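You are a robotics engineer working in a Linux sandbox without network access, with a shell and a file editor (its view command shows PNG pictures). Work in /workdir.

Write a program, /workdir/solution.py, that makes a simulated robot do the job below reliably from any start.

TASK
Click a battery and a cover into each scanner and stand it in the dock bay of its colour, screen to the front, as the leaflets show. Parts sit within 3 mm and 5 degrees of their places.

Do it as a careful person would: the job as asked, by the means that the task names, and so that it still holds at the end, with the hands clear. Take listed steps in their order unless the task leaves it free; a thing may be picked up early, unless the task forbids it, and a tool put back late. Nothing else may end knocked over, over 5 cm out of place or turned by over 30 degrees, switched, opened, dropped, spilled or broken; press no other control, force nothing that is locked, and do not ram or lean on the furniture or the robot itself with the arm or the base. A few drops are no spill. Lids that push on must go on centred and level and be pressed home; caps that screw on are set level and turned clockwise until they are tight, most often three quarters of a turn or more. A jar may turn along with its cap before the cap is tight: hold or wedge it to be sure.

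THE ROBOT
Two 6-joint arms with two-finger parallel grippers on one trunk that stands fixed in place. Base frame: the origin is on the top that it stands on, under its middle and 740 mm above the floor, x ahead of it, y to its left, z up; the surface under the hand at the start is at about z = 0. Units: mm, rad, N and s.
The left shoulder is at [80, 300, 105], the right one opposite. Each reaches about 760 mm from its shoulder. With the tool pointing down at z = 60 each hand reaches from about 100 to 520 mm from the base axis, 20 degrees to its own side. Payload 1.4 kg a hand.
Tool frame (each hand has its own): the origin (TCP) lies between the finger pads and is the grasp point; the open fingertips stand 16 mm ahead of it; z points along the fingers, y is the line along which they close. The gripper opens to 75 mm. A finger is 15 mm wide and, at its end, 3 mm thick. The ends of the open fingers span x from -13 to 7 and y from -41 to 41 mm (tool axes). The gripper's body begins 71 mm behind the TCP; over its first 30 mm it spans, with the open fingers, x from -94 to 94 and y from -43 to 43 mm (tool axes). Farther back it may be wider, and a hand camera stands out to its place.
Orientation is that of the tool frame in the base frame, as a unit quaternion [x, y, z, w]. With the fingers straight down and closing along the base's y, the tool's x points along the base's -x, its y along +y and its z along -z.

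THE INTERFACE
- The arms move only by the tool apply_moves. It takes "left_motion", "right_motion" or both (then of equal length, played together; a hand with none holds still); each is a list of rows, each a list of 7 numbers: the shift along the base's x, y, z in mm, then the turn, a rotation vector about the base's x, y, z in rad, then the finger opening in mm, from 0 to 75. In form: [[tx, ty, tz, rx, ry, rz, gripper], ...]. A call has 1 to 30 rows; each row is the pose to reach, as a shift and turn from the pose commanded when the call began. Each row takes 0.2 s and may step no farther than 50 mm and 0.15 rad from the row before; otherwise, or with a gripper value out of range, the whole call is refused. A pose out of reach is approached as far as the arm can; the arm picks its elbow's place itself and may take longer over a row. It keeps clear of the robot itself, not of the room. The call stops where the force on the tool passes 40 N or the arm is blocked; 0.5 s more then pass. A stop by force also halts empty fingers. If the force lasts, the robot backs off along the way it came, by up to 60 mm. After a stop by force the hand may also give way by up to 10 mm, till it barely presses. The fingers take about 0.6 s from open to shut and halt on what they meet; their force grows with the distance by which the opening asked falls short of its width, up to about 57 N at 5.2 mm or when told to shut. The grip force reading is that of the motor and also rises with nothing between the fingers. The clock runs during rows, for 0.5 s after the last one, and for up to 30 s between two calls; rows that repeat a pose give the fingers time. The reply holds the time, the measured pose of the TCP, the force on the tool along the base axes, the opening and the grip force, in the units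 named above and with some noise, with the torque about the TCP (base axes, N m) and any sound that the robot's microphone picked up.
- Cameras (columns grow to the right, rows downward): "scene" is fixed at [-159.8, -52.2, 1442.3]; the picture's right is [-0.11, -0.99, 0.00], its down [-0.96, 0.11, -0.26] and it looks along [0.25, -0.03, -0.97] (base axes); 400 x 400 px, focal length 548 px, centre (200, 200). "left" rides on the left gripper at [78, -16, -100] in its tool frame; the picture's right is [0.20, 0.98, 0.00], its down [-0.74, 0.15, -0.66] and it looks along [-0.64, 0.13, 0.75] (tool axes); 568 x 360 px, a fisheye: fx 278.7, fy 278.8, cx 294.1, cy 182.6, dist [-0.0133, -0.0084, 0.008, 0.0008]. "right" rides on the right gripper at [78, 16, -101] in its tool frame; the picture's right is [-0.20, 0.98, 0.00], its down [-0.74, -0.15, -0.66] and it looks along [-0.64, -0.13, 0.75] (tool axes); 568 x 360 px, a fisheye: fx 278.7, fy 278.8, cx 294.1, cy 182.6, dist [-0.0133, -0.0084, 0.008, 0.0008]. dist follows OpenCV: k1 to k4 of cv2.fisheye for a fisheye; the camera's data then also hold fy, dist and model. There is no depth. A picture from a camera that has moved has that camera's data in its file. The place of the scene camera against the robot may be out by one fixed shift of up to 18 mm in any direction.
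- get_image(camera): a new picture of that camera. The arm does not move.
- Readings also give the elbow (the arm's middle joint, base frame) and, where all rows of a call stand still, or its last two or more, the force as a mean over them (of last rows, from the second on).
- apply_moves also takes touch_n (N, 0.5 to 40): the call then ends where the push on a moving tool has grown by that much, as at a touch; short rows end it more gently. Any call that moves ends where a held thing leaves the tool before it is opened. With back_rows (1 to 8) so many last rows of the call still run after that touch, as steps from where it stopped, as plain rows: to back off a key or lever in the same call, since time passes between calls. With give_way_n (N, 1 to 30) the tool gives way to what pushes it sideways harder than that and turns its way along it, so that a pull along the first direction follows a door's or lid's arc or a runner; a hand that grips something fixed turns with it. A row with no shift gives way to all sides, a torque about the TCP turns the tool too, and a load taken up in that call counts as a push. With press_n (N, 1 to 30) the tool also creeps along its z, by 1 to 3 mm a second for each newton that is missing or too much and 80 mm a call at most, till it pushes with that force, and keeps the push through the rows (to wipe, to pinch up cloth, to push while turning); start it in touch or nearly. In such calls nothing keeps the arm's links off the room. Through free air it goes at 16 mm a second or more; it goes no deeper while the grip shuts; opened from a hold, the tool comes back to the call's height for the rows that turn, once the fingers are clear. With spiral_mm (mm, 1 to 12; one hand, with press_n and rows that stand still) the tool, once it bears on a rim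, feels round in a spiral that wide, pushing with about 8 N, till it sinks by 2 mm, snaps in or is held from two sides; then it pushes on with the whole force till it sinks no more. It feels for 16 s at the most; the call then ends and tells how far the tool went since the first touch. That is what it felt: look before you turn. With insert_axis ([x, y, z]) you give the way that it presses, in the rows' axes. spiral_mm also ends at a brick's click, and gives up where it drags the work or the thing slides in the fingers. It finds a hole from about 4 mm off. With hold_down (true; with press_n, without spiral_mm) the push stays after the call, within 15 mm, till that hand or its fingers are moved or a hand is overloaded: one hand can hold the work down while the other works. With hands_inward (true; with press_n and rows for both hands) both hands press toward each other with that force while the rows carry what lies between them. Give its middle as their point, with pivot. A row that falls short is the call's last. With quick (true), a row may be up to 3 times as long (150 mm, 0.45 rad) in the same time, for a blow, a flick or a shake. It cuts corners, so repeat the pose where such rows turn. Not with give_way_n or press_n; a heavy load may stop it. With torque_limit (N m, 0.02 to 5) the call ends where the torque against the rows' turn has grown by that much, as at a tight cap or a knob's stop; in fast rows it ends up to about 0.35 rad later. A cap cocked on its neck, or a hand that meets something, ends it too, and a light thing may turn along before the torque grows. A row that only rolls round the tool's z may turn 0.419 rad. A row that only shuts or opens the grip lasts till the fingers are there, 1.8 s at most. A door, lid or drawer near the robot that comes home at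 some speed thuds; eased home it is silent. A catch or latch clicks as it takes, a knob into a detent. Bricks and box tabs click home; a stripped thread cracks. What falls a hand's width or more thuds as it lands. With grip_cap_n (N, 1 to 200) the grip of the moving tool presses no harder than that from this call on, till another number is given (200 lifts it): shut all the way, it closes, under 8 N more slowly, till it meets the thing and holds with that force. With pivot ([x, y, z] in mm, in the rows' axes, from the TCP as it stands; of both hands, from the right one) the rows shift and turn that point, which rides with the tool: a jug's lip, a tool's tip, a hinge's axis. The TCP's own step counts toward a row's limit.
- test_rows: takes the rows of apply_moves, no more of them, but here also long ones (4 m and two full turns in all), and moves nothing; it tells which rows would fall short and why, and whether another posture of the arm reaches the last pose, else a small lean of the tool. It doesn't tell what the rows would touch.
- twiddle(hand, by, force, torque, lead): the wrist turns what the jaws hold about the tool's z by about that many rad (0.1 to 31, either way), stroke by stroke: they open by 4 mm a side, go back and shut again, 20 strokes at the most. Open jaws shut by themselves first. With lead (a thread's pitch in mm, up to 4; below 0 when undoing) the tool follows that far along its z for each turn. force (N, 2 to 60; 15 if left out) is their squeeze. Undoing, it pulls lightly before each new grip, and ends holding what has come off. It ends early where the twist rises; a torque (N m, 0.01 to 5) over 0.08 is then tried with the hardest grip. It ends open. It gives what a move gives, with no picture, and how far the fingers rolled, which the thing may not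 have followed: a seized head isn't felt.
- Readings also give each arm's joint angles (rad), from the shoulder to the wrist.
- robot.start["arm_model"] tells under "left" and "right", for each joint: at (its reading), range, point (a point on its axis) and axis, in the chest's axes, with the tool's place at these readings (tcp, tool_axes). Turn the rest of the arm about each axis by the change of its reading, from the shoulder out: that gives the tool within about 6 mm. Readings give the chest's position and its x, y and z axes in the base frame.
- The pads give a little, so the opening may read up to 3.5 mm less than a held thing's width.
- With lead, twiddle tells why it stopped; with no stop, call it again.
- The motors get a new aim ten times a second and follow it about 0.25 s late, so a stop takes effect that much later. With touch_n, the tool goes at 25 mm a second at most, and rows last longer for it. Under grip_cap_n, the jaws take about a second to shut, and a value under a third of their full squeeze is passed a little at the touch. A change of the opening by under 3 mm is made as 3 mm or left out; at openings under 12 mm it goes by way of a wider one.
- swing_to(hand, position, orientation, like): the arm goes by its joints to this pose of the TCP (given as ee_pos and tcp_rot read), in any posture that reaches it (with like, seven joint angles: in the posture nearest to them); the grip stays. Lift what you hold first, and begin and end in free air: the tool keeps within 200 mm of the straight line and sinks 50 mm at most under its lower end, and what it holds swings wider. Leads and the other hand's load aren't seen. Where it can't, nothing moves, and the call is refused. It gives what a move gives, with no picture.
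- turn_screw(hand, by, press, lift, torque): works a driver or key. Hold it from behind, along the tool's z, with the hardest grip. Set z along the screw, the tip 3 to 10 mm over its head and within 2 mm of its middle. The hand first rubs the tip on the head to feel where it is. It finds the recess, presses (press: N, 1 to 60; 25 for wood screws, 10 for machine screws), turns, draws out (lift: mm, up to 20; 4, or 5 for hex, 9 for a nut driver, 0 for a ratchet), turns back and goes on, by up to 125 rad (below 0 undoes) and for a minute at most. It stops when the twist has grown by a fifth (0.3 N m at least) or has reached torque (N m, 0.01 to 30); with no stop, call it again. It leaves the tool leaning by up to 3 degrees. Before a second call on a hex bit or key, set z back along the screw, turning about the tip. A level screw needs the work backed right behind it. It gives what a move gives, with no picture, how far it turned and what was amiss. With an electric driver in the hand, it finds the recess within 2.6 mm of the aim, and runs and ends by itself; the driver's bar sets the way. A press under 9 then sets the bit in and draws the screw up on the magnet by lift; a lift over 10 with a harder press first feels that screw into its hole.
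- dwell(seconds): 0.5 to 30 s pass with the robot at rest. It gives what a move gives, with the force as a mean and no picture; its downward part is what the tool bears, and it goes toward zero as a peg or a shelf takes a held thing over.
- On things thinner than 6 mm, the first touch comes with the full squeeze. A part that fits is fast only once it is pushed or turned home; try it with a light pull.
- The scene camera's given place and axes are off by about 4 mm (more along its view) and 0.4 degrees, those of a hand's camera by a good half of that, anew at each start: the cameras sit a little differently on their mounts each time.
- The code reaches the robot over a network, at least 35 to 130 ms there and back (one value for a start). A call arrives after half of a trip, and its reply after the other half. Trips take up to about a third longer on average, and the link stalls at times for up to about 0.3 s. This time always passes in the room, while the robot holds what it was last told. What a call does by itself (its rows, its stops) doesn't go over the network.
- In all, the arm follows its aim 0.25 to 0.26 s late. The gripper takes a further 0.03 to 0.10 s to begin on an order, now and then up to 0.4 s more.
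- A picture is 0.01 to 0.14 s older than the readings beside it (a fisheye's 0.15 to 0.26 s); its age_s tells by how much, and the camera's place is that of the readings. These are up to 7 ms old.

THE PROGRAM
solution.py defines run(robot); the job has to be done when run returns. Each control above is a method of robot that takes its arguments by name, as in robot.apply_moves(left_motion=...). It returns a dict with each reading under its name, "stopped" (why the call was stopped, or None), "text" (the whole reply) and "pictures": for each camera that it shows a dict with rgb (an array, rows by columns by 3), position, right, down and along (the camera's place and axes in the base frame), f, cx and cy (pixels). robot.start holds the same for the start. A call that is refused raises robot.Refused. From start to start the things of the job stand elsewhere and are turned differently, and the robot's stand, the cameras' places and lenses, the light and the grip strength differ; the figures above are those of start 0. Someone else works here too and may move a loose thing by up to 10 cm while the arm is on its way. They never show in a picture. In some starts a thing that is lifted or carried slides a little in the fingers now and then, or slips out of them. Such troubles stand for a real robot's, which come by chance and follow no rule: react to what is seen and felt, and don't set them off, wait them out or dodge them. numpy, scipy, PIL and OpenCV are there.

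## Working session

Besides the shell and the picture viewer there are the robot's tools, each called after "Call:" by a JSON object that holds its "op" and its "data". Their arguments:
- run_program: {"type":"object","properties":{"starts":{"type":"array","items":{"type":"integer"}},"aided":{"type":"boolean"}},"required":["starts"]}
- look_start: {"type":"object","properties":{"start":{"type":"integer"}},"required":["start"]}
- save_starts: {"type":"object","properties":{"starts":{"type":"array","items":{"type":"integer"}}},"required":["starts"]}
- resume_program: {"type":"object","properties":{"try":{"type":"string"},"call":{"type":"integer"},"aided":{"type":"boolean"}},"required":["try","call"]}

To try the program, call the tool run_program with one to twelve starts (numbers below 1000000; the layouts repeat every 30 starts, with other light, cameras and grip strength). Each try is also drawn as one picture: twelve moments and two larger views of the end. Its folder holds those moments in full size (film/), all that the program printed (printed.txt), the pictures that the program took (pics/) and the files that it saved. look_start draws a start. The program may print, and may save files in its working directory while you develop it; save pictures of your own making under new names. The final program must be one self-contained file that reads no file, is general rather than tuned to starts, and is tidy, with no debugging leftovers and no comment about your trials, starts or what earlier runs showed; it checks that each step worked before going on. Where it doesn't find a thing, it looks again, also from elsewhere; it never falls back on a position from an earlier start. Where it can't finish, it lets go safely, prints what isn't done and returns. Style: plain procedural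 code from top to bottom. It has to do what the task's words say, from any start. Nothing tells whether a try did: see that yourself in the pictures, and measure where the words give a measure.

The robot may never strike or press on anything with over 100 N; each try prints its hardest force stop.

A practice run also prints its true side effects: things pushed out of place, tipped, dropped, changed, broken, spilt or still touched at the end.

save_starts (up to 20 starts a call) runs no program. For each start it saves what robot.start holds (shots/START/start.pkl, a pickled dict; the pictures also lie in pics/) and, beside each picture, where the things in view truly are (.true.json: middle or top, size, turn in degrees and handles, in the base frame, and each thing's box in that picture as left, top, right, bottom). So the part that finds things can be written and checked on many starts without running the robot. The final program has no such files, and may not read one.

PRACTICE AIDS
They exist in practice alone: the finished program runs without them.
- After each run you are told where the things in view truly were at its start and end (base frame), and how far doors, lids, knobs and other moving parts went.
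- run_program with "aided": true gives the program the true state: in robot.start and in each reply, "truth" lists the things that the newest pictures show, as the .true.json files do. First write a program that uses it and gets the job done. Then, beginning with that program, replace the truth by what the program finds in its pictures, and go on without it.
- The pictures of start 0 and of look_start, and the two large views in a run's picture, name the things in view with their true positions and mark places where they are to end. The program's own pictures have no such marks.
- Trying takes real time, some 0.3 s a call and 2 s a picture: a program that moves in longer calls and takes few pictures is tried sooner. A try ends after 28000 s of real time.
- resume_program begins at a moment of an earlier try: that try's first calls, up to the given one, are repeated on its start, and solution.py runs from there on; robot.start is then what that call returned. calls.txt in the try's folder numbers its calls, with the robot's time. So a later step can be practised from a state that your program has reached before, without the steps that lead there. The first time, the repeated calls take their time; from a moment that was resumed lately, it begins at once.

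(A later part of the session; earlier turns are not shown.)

View /workdir/tmp/a.png

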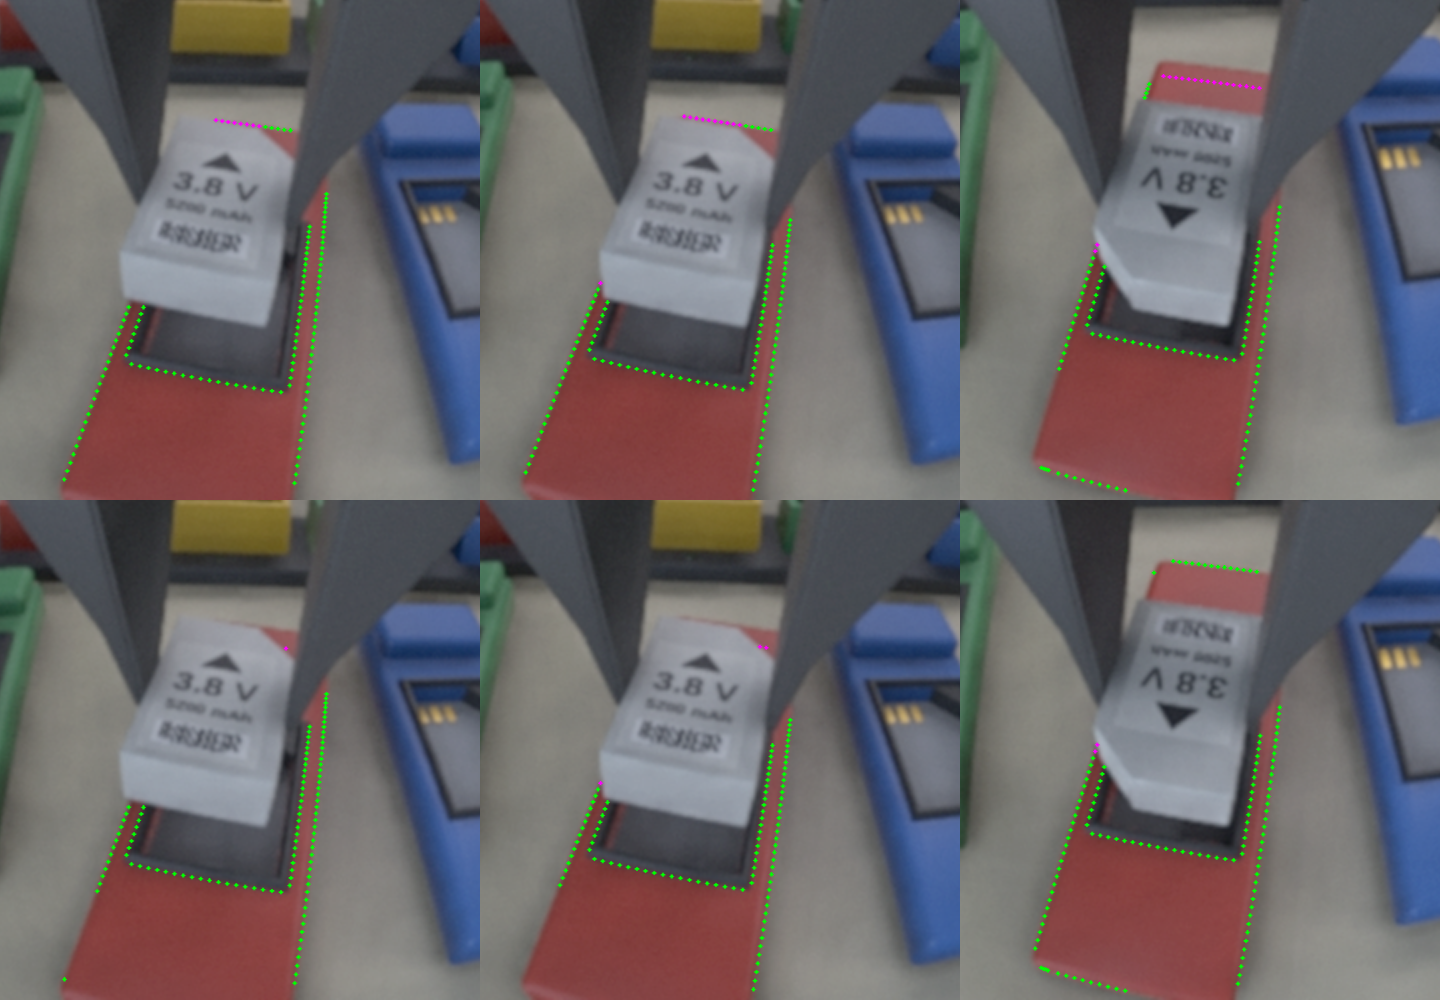

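```bash
cd /workdir && wc -l src/*.py && cat src/40_look.py
```

```text
   119 src/10_head.py
   492 src/20_arm.py
   254 src/30_cam.py
   496 src/40_look.py
   197 src/50_plan.py
   444 src/60_act.py
   188 src/70_job.py
  2190 total
# ---------------------------------------------------------------- keeping track

def slot_of(thing):
    """The rows of a thing's place in the covariance."""
    return 30 + 3 * thing["slot"] + np.arange(3)


def loosen(thing, place, angle, afresh=False):
    """Makes a thing's place and turn on the table less certain."""
    rows = slot_of(thing)
    if afresh:
        world["spread"][rows] = world["spread"][:, rows] = 0
    world["spread"][rows, rows] += np.square([place, place, angle])


def new_thing(kind, colour, pose):
    free = min(set(range(SLOTS)) - {thing["slot"] for thing in things})
    thing = {"kind": kind, "colour": colour, "pose": pose, "hand": None, "slot": free, "seen": None, "lost": False,
             "askew": False, "failures": 0, "doubts": 0}
    loosen(thing, 40, 0.5, afresh=True)
    return thing


def lay_flat(thing, pose, place=40, angle=0.5):
    """Notes that a thing lies flat on the table at about this pose."""
    thing.update(pose=flat(*pose[:2, 3], yaw_of(pose)), askew=False, doubts=0)
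    loosen(thing, place, angle, afresh=True)


def forget(thing):
    things[:] = [other for other in things if other is not thing]


def lose(thing):
    """Notes that a thing is not where it was, or not in the fingers any more."""
    if thing["hand"]:
        arms[thing["hand"]]["held"] = thing["hand"] = None
    lay_flat(thing, thing["pose"])
    if thing["kind"] in SEAT:
        forget(thing)
    thing["lost"], world["last seen"] = True, thing["pose"]


def prediction(hand, thing):
    """A thing's pose in a camera's frame, how that depends on all that is estimated, and its covariance."""
    pose, links = thing["pose"], np.zeros((6, len(world["spread"])))
    own_axes = np.kron(np.eye(2), pose[:3, :3].T)
    for name, sign in ((hand, -1), (thing["hand"], 1)):
        if name:
            rates = jacobian(name, true_joints(name), pose[:3, 3])
            links[:, arms[name]["first"]:][:, :15] += sign * own_axes @ np.c_[rates, rates, np.eye(6, 3)]
    noise = np.diag(np.square([0.1, 0.1, 0.15, 0.002, 0.002, 0.001]))
    if thing["hand"]:
        noise = noise + grip_spread(thing["grip"], 1.0, 0.02)
    else:
        links[:, slot_of(thing)] = own_axes[:, [0, 1, 5]]
        noise = noise + thing["askew"] * np.diag(np.square([4, 4, 4, 0.12, 0.12, 0.05]))
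    return inverse(eye_pose(hand)) @ pose, links, links @ world["spread"] @ links.T + noise


def correct(change):
    """Adds a change to all that is estimated."""
    for hand in HANDS:
        arms[hand]["bias"] += change[arms[hand]["first"]:][:15]
    for thing in things:
        x, y, yaw = change[slot_of(thing)]
        thing["pose"] = frame(turn([0, 0, yaw]) @ thing["pose"][:3, :3], thing["pose"][:3, 3] + [x, y, 0])
    for thing in things:
        if thing["hand"]:
            thing["pose"] = tool_pose(thing["hand"]) @ thing["grip"]
        elif thing.get("docked"):
            thing["pose"] = bay_pose(thing["colour"])


def try_fit(picture, thing, guess=None, others=None):
    """Fits a thing, and tells how surprising the result is."""
    expected, links, spread = prediction(picture["hand"], thing)
    found = fit(picture, shape_of(thing), expected, spread, others or surroundings(picture, thing), guess)
    miss = untwist(inverse(expected) @ found["pose"])
    return dict(found, miss=miss, links=links, spread=spread, surprise=miss @ np.linalg.solve(spread, miss))


def convincing(found, share=0.35, quality=0.6):
    return found["quality"] > quality and found["share"] > share and found["surprise"] < 45


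def take_in(thing, found):
    """Kalman update of the joints' offsets and of all places with one fit. A thing that lies askew is taken as seen."""
    if thing["askew"] and not thing["hand"]:
        thing["pose"] = thing["pose"] @ twist(found["miss"])
    else:
        prior = np.linalg.inv(found["spread"])
        gain = world["spread"] @ found["links"].T @ prior
        world["spread"] -= gain @ (found["spread"] - np.linalg.inv(prior + found["information"])) @ gain.T
        correct(gain @ found["miss"])
    thing.update(seen=world["looks"], lost=False)


# ---------------------------------------------------------------- finding things

def top_view(picture, height, grain):
    """Tones, less the table's, of a level plane as seen from above: x, y, the tones and where they are known."""
    eye = eye_pose(picture["hand"])
    x, y = np.meshgrid(np.arange(-20, 540, grain), eye[1, 3] + np.arange(-400, 400, grain), indexing="ij")
    points = np.stack([x, y, np.full(x.shape, height)], -1)
    seen = apply(inverse(eye), points)
    known = in_picture(picture, seen, 1) & (np.linalg.norm(seen, axis=-1) < 2.3 * (eye[2, 3] - height))
    for place, pieces in blinds(picture):
        for piece in pieces:
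            known[known] = entry(piece, inverse(place)[:3, 3], seen[known] @ place[:3, :3]) > 1
    tone = sample(picture["tones"], project(picture, seen))
    plain = tone[known & (x > 100) & (x < 440) & (y < wall_y())]
    if len(plain) < 200:
        return x, y, tone, known & False
    middle = np.median(plain, 0)
    plain = plain[(plain[:, 0] >= middle[0]) & (np.linalg.norm(plain[:, 1:] - middle[1:], axis=1) < 0.5)]
    return x, y, tone - (np.median(plain, 0) if len(plain) else middle), known


def blinds(picture):
    """What the picture's own hand, and what it holds, hide."""
    arm = arms[picture["hand"]]
    found = [(inverse(arm["mount"]), hand_shape(round(arm["gap"], 1), "blind")[:7])]
    return found + ([(inverse(arm["mount"]) @ arm["held"]["grip"], shape_of(arm["held"]))] if arm["held"] else [])


def likeness(tone, stuff):
    """From 0 to 1, how much tones, less the table's, look like this stuff."""
    strength = np.hypot(tone[..., 1], tone[..., 2])
    if stuff == "black":
        return np.clip((-0.3 - tone[..., 0]) / 0.2, 0, 1) * np.clip((1.1 - strength) / 0.3, 0, 1)
    if stuff == "grey":
        return np.clip((tone[..., 2] - 0.1) / 0.15, 0, 1) * np.clip((1.0 - strength) / 0.2, 0, 1)
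    hue = (tones(PAINT[stuff]) - tones(PAINT["table"]))[1:]
    return np.clip((3 * tone[..., 1:] @ hue / np.linalg.norm(hue) - 2 * strength - 0.4) / 0.3, 0, 1)


def templates(kind, colour, x, y):
    """For points in a thing's own frame: each stuff, where it has to be, and where it must not be."""
    def within(across, along, middle=0.0):
        return (np.abs(x - middle) < across) & (np.abs(y) < along)

    if kind == "dock":
        return [(name, within(36, 16, bay_x(name)), within(56, 45, bay_x(name)) & ~within(42, 30, bay_x(name)))
                for name in COLOURS]
    across, along = np.divide(SIZE[kind][:2], 2)
    body, ring = within(across - 1, along - 1), within(across + 16, along + 16) & ~within(across + 4, along + 4)
    if kind == "scanner":
        return [(colour, body & ~within(25, 36), ring | within(16, 26))]
    return [("black" if kind == "cover" else "grey", body, ring)]


def candidates(view, kind, colour, lighter):
    """The best matches (x, y, yaw) of a thing's template in a top view. Made lighter, it shows no shadow as black."""
    x, y, tone, known = view
    tone, grain = tone + [lighter, 0, 0], x[1, 0] - x[0, 0]
    size = int((190 if kind == "dock" else np.hypot(*SIZE[kind][:2]) / 2 + 18) / grain)
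    dx, dy = np.meshgrid(*[np.arange(-size, size + 1) * grain] * 2, indexing="ij")
    maps = {stuff: np.float32(likeness(tone, stuff) * known) for stuff, _, _ in templates(kind, colour, dx, dy)}
    if sum(layer.sum() for layer in maps.values()) * grain ** 2 < 900:
        return []
    yaws = np.radians(np.arange(-105, -74, 5) if kind == "dock" else np.arange(0, 180, 10))
    scores = []
    for yaw in yaws:
        parts = templates(kind, colour, dx * np.cos(yaw) + dy * np.sin(yaw), dy * np.cos(yaw) - dx * np.sin(yaw))
        pairs = [(maps[stuff], yes / yes.sum() - no / no.sum()) for stuff, yes, no in parts]
        matches = [cv2.filter2D(layer, -1, mask, borderType=cv2.BORDER_CONSTANT) for layer, mask in pairs]
        scores.append(np.mean(matches, 0))
    best, turned, found = np.max(scores, 0), np.argmax(scores, 0), []
    while len(found) < (7 if kind in SEAT else 2) and best.max() > (0.2 if kind == "dock" else 0.4):
        at = np.unravel_index(best.argmax(), best.shape)
        found.append((x[at], y[at], yaws[turned[at]]))
        best[np.hypot(x - x[at], y - y[at]) < 40] = 0
    return found


def taken(pose):
    """Whether a place lies on the robot, or on something that this look has already found."""
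    others = [thing for thing in things if thing["seen"] != world["looks"] and not thing.get("docked")]
    place = np.r_[pose[:2, 3], 8][None]
    return min(trunk_distance(place)[0], *(block_distance(place, *block)[0] for block in blocks(others))) < 8


def adopt(picture, kind, colour, seen):
    """Fits a candidate, given in the camera's frame, either way round. Takes it in as a known thing or a new one."""
    pose = eye_pose(picture["hand"]) @ seen
    fitted = any(thing.get(kind) and not thing["hand"] and apart(thing["pose"], pose) < 45 for thing in things)
    if fitted or taken(pose):
        return
    stale = [thing for thing in all_of(kind, colour) if not thing["hand"] and thing["seen"] != world["looks"]]
    known = min(stale, key=lambda thing: apart(thing["pose"], pose), default=None)
    fresh = new_thing(kind, colour, flat(*pose[:2, 3], yaw_of(pose)))
    fresh.update({part: known.get(part) for part in SEAT} if known else {})
    others = surroundings(picture, fresh, without=known)
    tries = [try_fit(picture, dict(fresh, pose=fresh["pose"] @ flat(0, 0, yaw)), others=others)
             for yaw in ((0, np.pi) if kind in ("scanner", "battery") else (0,))]
    best, *rivals = sorted(tries, key=lambda found: -found["quality"])
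    if not convincing(best, 0.3 if kind == "dock" else 0.55) or best["quality"] < (0.85 if kind == "cover" else 0.68):
        return
    if any(best["quality"] < 0.08 + other["quality"] for other in rivals):
        return
    for yaw in () if known is None else (0, np.pi) if kind == "cover" else (0,):
        guess = best["pose"] @ flat(0, 0, yaw)
        found = try_fit(picture, known, guess)
        if convincing(found, 0.3) and distance(found["pose"], guess) < 15:
            return take_in(known, found)
    pose = eye_pose(picture["hand"]) @ best["pose"]
    if known and (kind not in SEAT or apart(known["pose"], pose) < 35):
        fresh = known
    else:
        things.append(fresh)
    lay_flat(fresh, pose)
    take_in(fresh, try_fit(picture, fresh, best["pose"]))


@lru_cache(None)
def skin(kind, colour, battery, cover):
    """Points all over a thing, from its middle; their normals; and whether each is coloured, black or grey."""
    half, pieces, rows = np.divide(SIZE[kind], 2), shape(kind, colour, battery, cover), []
    for axis, sign in product(range(3), (1, -1)):
        out = sign * np.eye(3)[axis]
        grid = [[0] if k == axis else np.linspace(2 - half[k], half[k] - 2, int(half[k] / 3.5) + 1) for k in range(3)]
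        rays = np.array(list(product(*grid))) - 9000 * out
        runs = np.array([entry(piece, 9000 * out + [0, 0, half[2]], rays) for piece in pieces])
        for ray, run, piece in zip(rays, runs.min(0), runs.argmin(0)):
            if run < np.inf:
                rows.append(np.r_[9000 * out + run * ray, out, {colour: 0, "black": 1}.get(pieces[piece]["stuff"], 2)])
    rows = np.array(rows)
    return rows[:, :3], rows[:, 3:6], rows[:, 6].astype(int)


def news(picture, thing):
    """Top views that are positive where a thing's colour, black or grey shows and nothing known accounts for it."""
    x, y, tone, known = top_view(picture, 15, 3.0)
    eye, cells = eye_pose(picture["hand"])[:3, 3], np.stack([x, y, 15 + 0 * x], -1)
    known &= (leaflet_distance(cells) > -40) & (y < wall_y()) & (np.hypot(x, y) > 60)
    for plate in blocks(things):
        known &= block_distance(cells, *plate) > 14
    layers = []
    for stuffs in ([thing["colour"] or "red"], ["black"], ["grey", "shade"]):
        hidden = np.zeros(x.shape, np.uint8)
        for other in things:
            back = inverse(other["pose"])
            for piece in shape_of(other) if other is not thing and not other["lost"] else ():
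                if piece["stuff"] in stuffs:
                    hidden[known] |= entry(piece, apply(back, [eye])[0], (cells[known] - eye) @ back[:3, :3].T) < np.inf
        like = likeness(tone, stuffs[0]) * (1 - likeness(tone + [0.25, 0, 0], "black") * (stuffs[0] == "grey"))
        hidden = cv2.dilate(hidden, np.ones((3, 3))) > 0
        layers.append(cv2.blur(np.where(hidden, np.minimum(like - 0.5, 0), like - 0.5) * known, (2, 2)))
    return cells, np.array(layers)


def rough_poses(picture, thing):
    """Poses at any slant in which a thing best covers what is new in a picture, by random search."""
    cells, layers = news(picture, thing)
    points, normals, stuff = skin(thing["kind"], thing["colour"], thing.get("battery"), thing.get("cover"))
    eye, chance, scanner = eye_pose(picture["hand"])[:3, 3], np.random.default_rng(0), thing["kind"] == "scanner"
    seeds = cells[cv2.blur(layers[list(SIZE).index(thing["kind"]) * 2 % 3], (5, 5)) > 0.3]
    seeds = seeds[np.linalg.norm(seeds[:, :2] - world["last seen"][:2, 3], axis=1) < (600 if scanner else 220)]
    if len(seeds) < 12:
        return []

    def rate(tries):
        rotation = Rotation.from_euler("ZXY", tries[:, 3:]).as_matrix()
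        middle = np.c_[tries[:, :2], np.abs(tries[:, 2]) - (rotation[:, 2] @ points.T).min(1)]
        rays = points @ np.swapaxes(rotation, 1, 2) + (middle - eye)[:, None]
        facing = -np.einsum("npi,npi->np", rays, normals @ np.swapaxes(rotation, 1, 2))
        area = np.maximum(0, facing) / -rays[..., 2] ** 3
        at = ((eye[:2] - cells[0, 0, :2] + rays[..., :2] * (15 - eye[2]) / rays[..., 2:]) / 3 + 0.5).astype(int)
        at = np.clip(at, 0, np.subtract(cells.shape[:2], 1))
        scores = (area * layers[stuff, at[..., 0], at[..., 1]]).sum(1) - (rotation[:, 2, 2] < 0.8) * (not scanner)
        return scores, frame(rotation, middle) @ shift(z=-SIZE[thing["kind"]][2] / 2)

    tries = chance.normal(0, [25 if scanner else 8] * 2 + [8, 9, 0.2, 0.2], (2500, 6))
    tries[:, :2] += chance.choice(seeds, 2500)[:, :2]
    tries[:, 5] += scanner * chance.choice([0, 0, 2, 2, 1, 3], 2500) * np.pi / 2
    tries = tries[np.argsort(-rate(tries)[0])[:24]]
    for size in (1, 1, 0.7, 0.7, 0.5, 0.5, 0.3, 0.3, 0.2, 0.2):
        steps = chance.normal(0, size * np.array([7, 7, 5, 0.15, 0.15, 0.2]), (30, 24, 6))
        steps[0] = 0
        scores = rate((tries + steps).reshape(-1, 6))[0].reshape(30, 24)
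        tries = tries + steps[scores.argmax(0), np.arange(24)]
    scores, poses = rate(tries)
    found = []
    for pose in poses[np.argsort(-scores)][:(scores > 0).sum()]:
        found += [pose] * all(distance(pose, other) > 8 for other in found)
    return found[:6]


def could_lie(thing, pose, eye):
    """Whether a pose is near the table and in nothing else. A small part has to show its top."""
    balls, height = load_balls(thing["kind"]), SIZE[thing["kind"]][2]
    middle = apply(pose, [[0, 0, height / 2]])
    facing = pose[:3, 2] @ (eye - middle[0]) / np.linalg.norm(middle - eye)
    outside = min(block_distance(middle + [0, 0, height / 2], *block)[0] for block in blocks([thing]))
    lowest = (apply(pose, balls[:, :3])[:, 2] - balls[:, 3]).min()
    return -6 < lowest < 45 and outside > -2 and (facing > 0.5 and pose[2, 2] > 0.75 or thing["kind"] == "scanner")


def adopt_askew(picture, thing):
    """Looks for a thing that has fallen and lies on something, on its side or on its back."""
    kind, eye, fits = thing["kind"], eye_pose(picture["hand"]), []
    spread = np.diag(np.square([8, 8, 8, 0.2, 0.2, 0.2]))
    for pose, yaw in product(rough_poses(picture, thing), (0,) if kind == "cover" else (0, np.pi)):
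        others = surroundings(picture, dict(thing, pose=pose), without=thing)
        expected = inverse(eye) @ pose @ flat(0, 0, yaw)
        found = fit(picture, shape_of(thing), expected, spread, others, reaches=(12, 8, 5, 3, 2))
        if found["share"] > 0.6 and could_lie(thing, eye @ found["pose"], eye[:3, 3]):
            fits.append((found["quality"], eye @ found["pose"]))
    quality, pose = max(fits, key=lambda found: found[0], default=(0, None))
    rival = max((score for score, other in fits if other[:3, 1] @ pose[:3, 1] < 0 and kind != "cover"), default=0)
    if quality < max(rival + 0.06, 0.85 if kind == "cover" else 0.72):
        return
    for other in things if kind in SEAT else ():
        if other["kind"] == kind and apart(other["pose"], pose) < 15:
            return
        if other["kind"] == "scanner" and not other["hand"] and not other["lost"]:
            seats = [seat_of(other["pose"], kind) @ flat(0, 0, yaw) for yaw in SEAT_TURNS[kind]]
            seated = min(off_seat(inverse(eye) @ seat, inverse(eye) @ pose) for seat in seats) < 2 + RIM[kind] / 4
            if seated or other.get(kind) and (np.abs(inverse(seats[0]) @ pose)[:3, 3] < [20, 20, 12]).all():
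                other[kind] = other.get(kind) or "loose"
                return
    if kind in SEAT:
        things.append(thing)
    lay_flat(thing, pose, 1.5, 0.02)
    thing.update(lost=False, seen=world["looks"])
    if pose[2, 2] < 0.9985 or abs(pose[2, 3]) > 4:
        thing.update(pose=pose, askew=True)


def recheck(picture, thing):
    """Fits a known thing where it is expected. Returns the fit, or None where that is no use."""
    expected, _, spread = prediction(picture["hand"], thing)
    reach = 190 if thing["kind"] == "dock" else SIZE[thing["kind"]][1] / 2
    ends = apply(expected, np.array([[0, 0, 0], [1, 0, 0], [-1, 0, 0], [0, 1, 0], [0, -1, 0]]) * reach)
    if np.trace(spread[:3, :3]) > 150 or not (in_picture(picture, ends) & (np.linalg.norm(ends, axis=1) < 420)).any():
        return None
    found = try_fit(picture, thing)
    if convincing(found):
        take_in(thing, found)
    return found


def check_bay(picture, scanner):
    """Whether a picture shows a scanner at the bottom of its bay. If so, notes that, and whether it leans."""
    standing = dict(scanner, pose=bay_pose(scanner["colour"]), slot=find("dock")["slot"], askew=False)
    expected, _, spread = prediction(picture["hand"], standing)
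    spread += np.diag(np.square([2, 2, 2, 0.05, 0.05, 0.05]))
    found = fit(picture, shape_of(scanner), expected, spread, surroundings(picture, standing, without=scanner))
    off = inverse(expected) @ found["pose"]
    if found["quality"] < 0.55 or found["share"] < 0.25 or np.abs(apply(off, [FOOT])[0] - FOOT).max() > 6:
        return False
    scanner.update(docked=True, lost=False, askew=False, pose=standing["pose"], lean=untwist(off)[3])
    return True


def off_seat(seat, pose):
    """How far a part is from its seat, both in a camera's frame. Depth counts by half, as it is the least certain."""
    ray = seat[:3, 3] / np.linalg.norm(seat[:3, 3])
    return distance(seat, shift(*ray * (ray @ (seat - pose)[:3, 3]) / 2) @ pose)


def sits_in_seat(picture, scanner, kind, within):
    """Whether a picture shows a battery or cover within so many mm of its seat."""
    part = dict(scanner, kind=kind, colour=None, pose=seat_of(scanner["pose"], kind))
    expected, _, spread = prediction(picture["hand"], part)
    spread += np.diag(np.square([1.5, 1.5, 2, 0.05, 0.05, 0.03]))
    bare = expected @ shift(z=-SEAT[kind]), shape("scanner", scanner["colour"])
    found = fit(picture, shape_of(part), expected, spread, surroundings(picture, part, without=scanner) + [bare])
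    return found["quality"] > 0.6 and off_seat(expected, found["pose"]) < within


def grip_spread(grip, slid, rolled):
    """Covariance, in a held part's frame, of a grip that may have slid and rolled between the pads."""
    causes = np.kron(np.eye(2), grip[:3, :3].T)
    causes[:3, 3:] = grip[:3, :3].T @ np.cross(np.eye(3), grip[:3, 3] - [0, 0, 10]).T
    causes = causes * [slid, 0.3, slid, 0.004 + rolled / 10, rolled, 0.004 + rolled / 10]
    return causes @ causes.T


def fit_hold(picture):
    """Fits the held part's pose in the fingers, as it was taken or slid since. False where it is not seen there."""
    arm = arms[picture["hand"]]
    thing, to_eye, best = arm["held"], inverse(arm["mount"]), (0.55, None, False)
    if not thing:
        return True
    tries = [(thing["taken as"], 0.8, 0.015, 0)]
    tries += [(thing["grip"], 4, 0.12, roll) for roll in (0, 0.15, -0.15, 0.3, -0.3, 0.45, -0.45)]
    for grip, slid, rolled, roll in tries:
        spread = grip_spread(grip, slid, rolled)
        guess = to_eye @ shift(z=10) @ twist([0, 0, 0, 0, roll, 0]) @ shift(z=-10) @ thing["grip"]
        found = fit(picture, shape_of(thing), to_eye @ grip, spread, surroundings(picture, thing), guess, (14, 8, 4, 2))
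        miss, score = untwist(inverse(to_eye @ grip) @ found["pose"]), found["quality"] + 0.1 * (slid < 1)
        if score > best[0] and miss @ np.linalg.solve(spread, miss) < 30:
            best = score, arm["mount"] @ found["pose"], slid > 1
        if best[0] > (0.85 if slid > 1 else 1):
            break
    _, grip, slid = best
    thing["unseen"] = thing["unseen"] + 1 if grip is None else 0
    if grip is not None:
        thing.update(grip=grip, pose=tool_pose(picture["hand"]) @ grip)
    if slid:
        thing["taken as"] = grip
    return grip is not None


def check_hold(picture):
    if not fit_hold(picture):
        raise Trouble("the %s is not seen in the fingers" % arms[picture["hand"]]["held"]["kind"])


def glance(picture, target):
    """Fits a target where it is expected. Returns whether it is there. The dock is fixed, and may be out of view."""
    fixed = target["kind"] == "dock"
    if not fixed and not target["hand"]:
        loosen(target, 0.6, 0.006)
    found = try_fit(picture, target)
    if convincing(found, 0.08, 0.45 if fixed else 0.6):
        take_in(target, found)
    return target["seen"] == world["looks"] or fixed and found["share"] <= 0.08


def weigh_rivals(picture, scanner):
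    """From afar a scanner may be mistaken end for end, or lengthwise. Adds up what close looks say for such poses."""
    poses = scanner["pose"] @ np.array([shift(y=along) for along in (0, -20, -10, 10, 20)] + [flat(0, 0, np.pi)])
    others = surroundings(picture, scanner)
    fits = [try_fit(picture, dict(scanner, pose=pose), others=others) for pose in poses]
    lead = np.array([found["quality"] - fits[0]["quality"] - 0.02 for found in fits])
    if fits[0]["share"] > 0.45:
        scanner["doubts"] = np.maximum(scanner["doubts"] + np.minimum(lead, 0.07), -0.2)
    if np.max(scanner["doubts"]) > 0.12:
        scanner.update(pose=poses[scanner["doubts"].argmax()], doubts=0)
        loosen(scanner, 6, 0.03, afresh=True)
        raise Trouble("the scanner lies otherwise than it seemed")


def look_at(hand, target):
    """Takes a picture of a target. Looks again, and all round, where it is not there."""
    for _ in range(2):
        picture = take_picture(hand)
        check_hold(picture)
        if glance(picture, target):
            return weigh_rivals(picture, target) if target["kind"] == "scanner" and not target["hand"] else None
        ask("dwell", seconds=0.5)
    if not target["hand"]:
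        survey(picture)
    if target["seen"] != world["looks"]:
        if not target["hand"] and target["kind"] != "dock":
            lose(target)
        raise Trouble("the %s is not where it was" % target["kind"])


def look_around(hand):
    """Takes a picture, and takes in all that it shows."""
    picture = take_picture(hand)
    if arms[hand]["held"]:
        check_hold(picture)
    elif arms[hand]["gap"] > 40:
        fit_mount(picture)
    survey(picture)


def survey(picture):
    """Checks all known things in a picture, and finds new or moved ones."""
    hand = picture["hand"]
    for kind, colour in [*product(["scanner"], COLOURS), ("dock", None), ("cover", None), ("battery", None)]:
        known = all_of(kind, colour)
        fits = [None if thing["hand"] or thing.get("docked") else recheck(picture, thing) for thing in known]
        if kind == "scanner" and known and known[0]["lost"] and known[0].get("cover"):
            check_bay(picture, known[0])
        settled = any(thing["hand"] or thing.get("docked") or thing["seen"] == world["looks"] for thing in known)
        if kind in SEAT or not settled:
            to_eye = inverse(eye_pose(hand))
            view = top_view(picture, {"scanner": 12, "dock": 30, "cover": 7, "battery": 12}[kind], 3.0)
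            for lighter in (0, 0.3) if kind == "cover" else (0,):
                for x, y, yaw in candidates(view, kind, colour, lighter):
                    adopt(picture, kind, colour, to_eye @ flat(x, y, yaw))
        for thing, found in zip(known, fits):
            if kind in SEAT and not thing["hand"] and thing["seen"] != world["looks"]:
                empty = found and found["share"] > 0.8 and found["quality"] < 0.4
                if empty or not thing["askew"] and taken(thing["pose"]):
                    lose(thing)
    for thing in [thing for thing in things if thing["lost"]]:
        adopt_askew(picture, thing)
    for kind in SEAT:
        if missing(kind) and world["last seen"] is not None:
            adopt_askew(picture, new_thing(kind, None, world["last seen"]))


def missing(*kinds):
    """How many things of the job, or of some kinds, are not known or are not where they were."""
    there = [thing["kind"] for thing in things if not thing["lost"]]
    there += [kind for thing in things for kind in SEAT if thing.get(kind)]
    return sum(max(0, (1 if kind == "dock" else len(COLOURS)) - there.count(kind)) for kind in kinds or (*SIZE, "dock"))
```

```bash
cd /workdir && cat src/10_head.py src/70_job.py
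```

```text
"""Clicks a battery and a cover into each scanner and stands it in the dock bay of its colour.

The hand cameras find every part by fitting its outline to the picture. The same fits correct the arms' joint
readings. Each scanner is brought to where both hands reach, gets its battery and its cover there, is passed from one
hand to the other so that it is held from the screen side, and is lowered into its bay.

Units are mm, rad and N. A pose is a 4 x 4 matrix. A part's own frame stands in the middle of its underside as it lies
on the table, with x across it, y toward its head and z up.
"""
from functools import lru_cache
from itertools import product

import cv2
import numpy as np
from scipy.spatial import ConvexHull
from scipy.spatial.transform import Rotation

HANDS = ("left", "right")
SIDE = {"left": 1, "right": -1}
OTHER = {"left": "right", "right": "left"}
COLOURS = ("red", "yellow", "green", "blue")

# The parts: width, length and height; how high a part's seat lies in the scanner, and the rim above that seat.
SIZE = {"scanner": (56, 150, 28), "battery": (36, 56, 18), "cover": (52, 72, 13.5)}
SEAT = {"battery": 10.0, "cover": 18.0}
RIM = {"battery": 9.0, "cover": 3.0}
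SEAT_TURNS = {"battery": (0,), "cover": (0, np.pi)}
FOOT = (0, -74.8, 9)  # the middle of a scanner's lower end
WEIGHT = 2.3  # of a whole scanner
PRESS = 26  # the push for a click
UPRIGHT = 0.03  # how far a docked scanner may lean back
BAY_PITCH, BAY_TOP, BAY_FLOOR = 87.3, 39.6, 12.0
PAINT = {"table": (170, 160, 135), "red": (150, 50, 48), "yellow": (165, 135, 35), "green": (50, 120, 70),
         "blue": (55, 90, 165), "black": (58, 58, 62), "grey": (165, 165, 168), "shade": (130, 130, 130),
         "print": (105, 105, 108), "orange": (200, 120, 50), "finger": (60, 60, 65), "blind": (60, 60, 65)}
PAINT.update({"lit " + name: np.multiply(PAINT[name], 1.5) for name in COLOURS})

# The hands: points in the tool frame, and how high over a part's underside the fingertips stay when they take it.
PADS, TIPS = (0, 0, 12), (0, 0, 16.5)
TIP_HEIGHT = {"scanner": 4.0, "battery": 12.5, "cover": 3.0}

# The arms.
JOINTS = [0, 1, 3, 4, 5, 6]  # the readings that belong to real joints
PLAY = np.array([0.006, 0.014, 0.014, 0.012, 0.011, 0.011])  # how far an aim has to lead to overcome friction
LASH = np.full(6, 0.002)  # how far a link lags behind its motor
STIFFNESS = np.array([80, 80, 80, 10, 10, 10]) * 1000.0
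JITTER = 0.002  # how far a joint jumps when it breaks loose
MISREAD = np.radians([0.7, 0.7, 0.9, 2.2, 2.2, 3.0])  # spread of the readings' lasting errors
SLOP = np.radians([0.18, 0.15, 0.2, 0.25, 0.25, 0.2])  # spread of the errors that change with the posture

# What is known. world["spread"] is the covariance of 15 errors for each arm and of x, y and yaw for each thing.
SLOTS = 40
arms = {}
things = []
world = {}


class Trouble(Exception):
    """A step did not work out."""


# ---------------------------------------------------------------- poses

def turn(vector):
    return Rotation.from_rotvec(vector).as_matrix()


def frame(rotation, place):
    rotation, place = np.asarray(rotation, float), np.asarray(place, float)
    pose = np.zeros(np.broadcast_shapes(rotation.shape[:-2], place.shape[:-1]) + (4, 4))
    pose[..., :3, :3], pose[..., :3, 3], pose[..., 3, 3] = rotation, place, 1
    return pose


def shift(x=0.0, y=0.0, z=0.0):
    return frame(np.eye(3), [x, y, z])


def flat(x, y, yaw):
    """A pose on the table."""
    return frame(turn([0, 0, yaw]), [x, y, 0])


def yaw_of(pose):
    return np.arctan2(pose[1, 0], pose[0, 0])


def twist(six):
    """The pose for a shift and a rotation vector."""
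    return frame(turn(six[3:]), six[:3])


def untwist(pose):
    return np.r_[pose[:3, 3], Rotation.from_matrix(pose[:3, :3]).as_rotvec()]


def inverse(pose):
    return np.linalg.inv(pose)


def apply(pose, points):
    return np.asarray(points, float) @ np.swapaxes(pose[..., :3, :3], -1, -2) + pose[..., None, :3, 3]


def pointing(place, yaw=0.0, tilt=0.0):
    """Tool pose that points down, tilted toward where its camera looks and then turned about the vertical."""
    return frame(turn([0, 0, yaw]) @ turn([0, -tilt, 0]) @ np.diag([-1.0, 1, -1]), place)


def distance(first, second):
    """How far two poses differ, in mm at the ends of a small part."""
    return np.linalg.norm(untwist(inverse(first) @ second) * [1, 1, 1, 30, 30, 30])


def apart(first, second):
    """How far two poses are apart, seen from above."""
    return np.linalg.norm(first[:2, 3] - second[:2, 3])


# ---------------------------------------------------------------- the job

def seek(kind, colour=None):
    """Searches, if need be, till a thing of this kind is known."""
    def found():
        return [thing for thing in all_of(kind, colour) if not thing["lost"]]

    known = find(kind, colour)
    if not (known and search(found, known["pose"]) or search(found)):
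        world["troubles"] += 6
        raise Trouble("no %s is to be seen" % kind)
    return found()[0]


def take_up(thing):
    """Picks a thing up in whatever way it can be taken, or else drags it."""
    for _, hand, way in picks(thing):
        return pick_up(hand, thing, way)
    drag(thing)


def move(thing, spots, costs):
    """Brings a thing to a cheap one of these spots, or a step toward it."""
    if not picks(thing):
        return drag(thing)
    hand, way, spot = plan_move(thing, spots, costs)
    pick_up(hand, thing, way)
    put_down(hand, spot)


def bring_to_middle(scanner):
    """Moves a scanner to where both hands can work at it, or first moves what lies in the way there."""
    loose = [thing for thing in things if thing["kind"] != "dock" and not thing.get("docked")]
    spots = table_spots(range(200, 321, 30), range(-80, 81, 20), range(-180, 180, 15))
    spots = spots[handy(scanner, spots, loose)]
    costs = np.hypot(spots[:, 0, 3] - 250, spots[:, 1, 3]) / 40 + np.abs(np.arctan2(spots[:, 0, 0], -spots[:, 1, 0]))
    others = [thing for thing in loose if thing is not scanner]
    blocked = np.array([room_on_table(scanner, spots, [thing for thing in things if thing is not other]) < 16
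                        for other in others]).reshape(-1, len(spots))
    if not blocked.any(0).all():
        return move(scanner, spots, np.where(blocked.any(0), np.inf, costs))
    best = (costs + 5 * blocked.sum(0)).argmin()
    blocker = others[blocked[:, best].argmax()]
    yaws = np.degrees(yaw_of(blocker["pose"])) + np.arange(-45, 46, 15)
    aside = table_spots(range(170, 351, 30), range(-420, 421, 30), yaws)
    balls = apply(aside, load_balls(blocker["kind"])[:, :3])
    clear = block_distance(balls, spots[best], np.array(SIZE["scanner"]) / 2).min(1) > 40
    move(blocker, aside[clear], np.linalg.norm(aside[clear, :2, 3] - blocker["pose"][:2, 3], axis=1) / 100)


def fetch(kind, scanner):
    """Takes up a battery or cover so that it can be fitted, or else lays one where it can be taken so."""
    seek(kind)
    ways = [(hand, way) for hand, way in product(HANDS, grips(kind))
            if way["serves"] and seat_turn(hand, way["grip"], scanner, kind) is not None]
    options = [(cost, hand, way, part) for part in all_of(kind) for cost, hand, way in picks(part)]
    if not options:
        return drag(min(all_of(kind), key=lambda part: apart(part["pose"], scanner["pose"])))
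    direct = [any(option[1] == hand and option[2] is way for hand, way in ways) for option in options]
    best = np.argmin([option[0] - 3 * straightaway for option, straightaway in zip(options, direct)])
    _, hand, way, part = options[best]
    if direct[best]:
        return pick_up(hand, part, way)
    side = 1 if kind == "battery" else -1
    yaws = np.degrees(yaw_of(scanner["pose"])) + np.arange(-75, 76, 15)
    spots = table_spots(range(200, 351, 30), side * np.arange(60, 421, 30), yaws)
    turned = np.abs(np.arccos(np.clip(spots[:, :2, 0] @ scanner["pose"][:2, 0], -1, 1)))
    move(part, spots, np.hypot(spots[:, 0, 3] - 300, spots[:, 1, 3] - side * 220) / 100 + turned)


def go_on_holding(hand, scanner, needs):
    """Brings what a hand holds to its place. Lays it aside where the grip is no good for that, or has often failed."""
    thing = arms[hand]["held"]
    if thing["unseen"] > 1 or thing["failures"] > 6:
        return set_down(hand)
    if thing["failures"] > 2:
        return lay_aside(hand)
    if thing["kind"] == needs and not scanner["askew"] and seat_turn(hand, thing["grip"], scanner, needs) is not None:
        return fit_part(hand, thing, scanner)
    if thing is scanner and not needs:
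        along = held_at(scanner["grip"])
        if from_front(scanner) and docks(hand, scanner["colour"], scanner["grip"], 0.04) and along > 15:
            return stand_in_dock(hand, scanner)
        from_behind = not from_front(scanner) and scanner["grip"][0, 1] < -0.9
        if from_behind and hand != docking_hand(scanner["colour"]) and along < 10:
            return hand_over(hand, scanner, docking_grip(OTHER[hand], scanner["colour"], max(along + 46, 30)))
    lay_aside(hand)


def next_step(colour):
    """Does the next thing that the scanner of this colour needs."""
    if missing() > world["missed"]:
        search(lambda: missing() <= world["missed"], world["last seen"])
    world["missed"] = missing()
    seek("dock")
    scanner = seek("scanner", colour)
    needs = next((kind for kind in SEAT if scanner.get(kind) != "home"), None)
    for hand in HANDS:
        if arms[hand]["held"]:
            return go_on_holding(hand, scanner, needs)
    for thing in sorted(things, key=lambda thing: -thing["pose"][2, 3]):
        if thing["askew"]:
            return take_up(thing)
    if scanner.get("docked"):
        return None if finished(colour) else straighten(scanner)
    if scanner.get(needs):
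        return press_home(scanner, needs)
    takes = [pick for pick in picks(scanner, hands=[OTHER[docking_hand(colour)]]) if pick[2]["serves"]]
    if not handy(scanner, scanner["pose"][None], [scanner])[0] or not (needs or takes):
        bring_to_middle(scanner)
    elif needs:
        fetch(needs, scanner)
    else:
        pick_up(takes[0][1], scanner, takes[0][2])


def recover():
    """Frees the hands after a step has failed, and notes what has slipped from them."""
    for hand in sorted(HANDS, key=lambda hand: bool(arms[hand]["held"])):
        arm = arms[hand]
        if arm["held"]:
            arm["held"]["failures"] += 1
        relax(hand)
        command(hand, [arm["q"] + arm["play"]] * 2)
        if tool_pose(hand)[2, 3] < 50 or clearance(hand, true_joints(hand), arm["gap"], load_of(hand))[0] < 12:
            withdraw(hand, up=35) if arm["held"] else withdraw(hand, back=45)


def attempt(step, *arguments):
    """Runs a step. Where it fails, says why and frees the hands."""
    for action in (lambda: step(*arguments), recover, recover):
        try:
            return action()
        except Exception as trouble:
            world["troubles"] += 1
            print("Trouble:", trouble)


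def finished(colour):
    """Whether the scanner of this colour stands in its bay, upright or as well as it could be stood."""
    return any(scanner.get("docked") and (scanner["lean"] < UPRIGHT or scanner.get("straightened", 0) > 4)
               for scanner in all_of("scanner", colour))


def complete(colour):
    """Works at the scanner of this colour till it is finished, or till too much has gone wrong."""
    patience = world["troubles"] + 30
    for _ in range(80):
        if not finished(colour) and world["troubles"] < patience:
            attempt(next_step, colour)


def report():
    """Prints what is not done."""
    for colour in COLOURS:
        scanner = find("scanner", colour) or {}
        steps = ["its %s is not clicked in" % kind for kind in SEAT if scanner.get(kind) != "home"]
        if not scanner.get("docked") or scanner["lean"] >= UPRIGHT:
            print("Not done, %s scanner: %s." % (colour, ", ".join(steps + ["it does not stand upright in its bay"])))
    if all(finished(colour) for colour in COLOURS):
        print("All four scanners stand in their bays.")


def work():
    """Does the scanners in the leaflet's order, looks them over, and clears the hands."""
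    for colour in COLOURS:
        complete(colour)
        if not finished(colour):
            print("The %s scanner is left for later, out of the leaflet's order." % colour)
    for colour in COLOURS:
        if finished(colour):
            attempt(inspect, find("scanner", colour))
        complete(colour)
    for step, hand in product((lay_aside, lay_aside, set_down, set_down), HANDS):
        if arms[hand]["held"]:
            attempt(step, hand)
    for hand in HANDS * 2:
        attempt(park, hand)
    report()


def run(robot):
    things.clear()
    world.update({"robot": robot, "lens": robot.start["pictures"], "spread": np.zeros((30 + 3 * SLOTS,) * 2),
                  "looks": 0, "clicks": 0, "troubles": 0, "snags": [], "missed": 0, "last seen": None})
    for hand in HANDS:
        set_up_arm(hand, robot.start)
    work()
```

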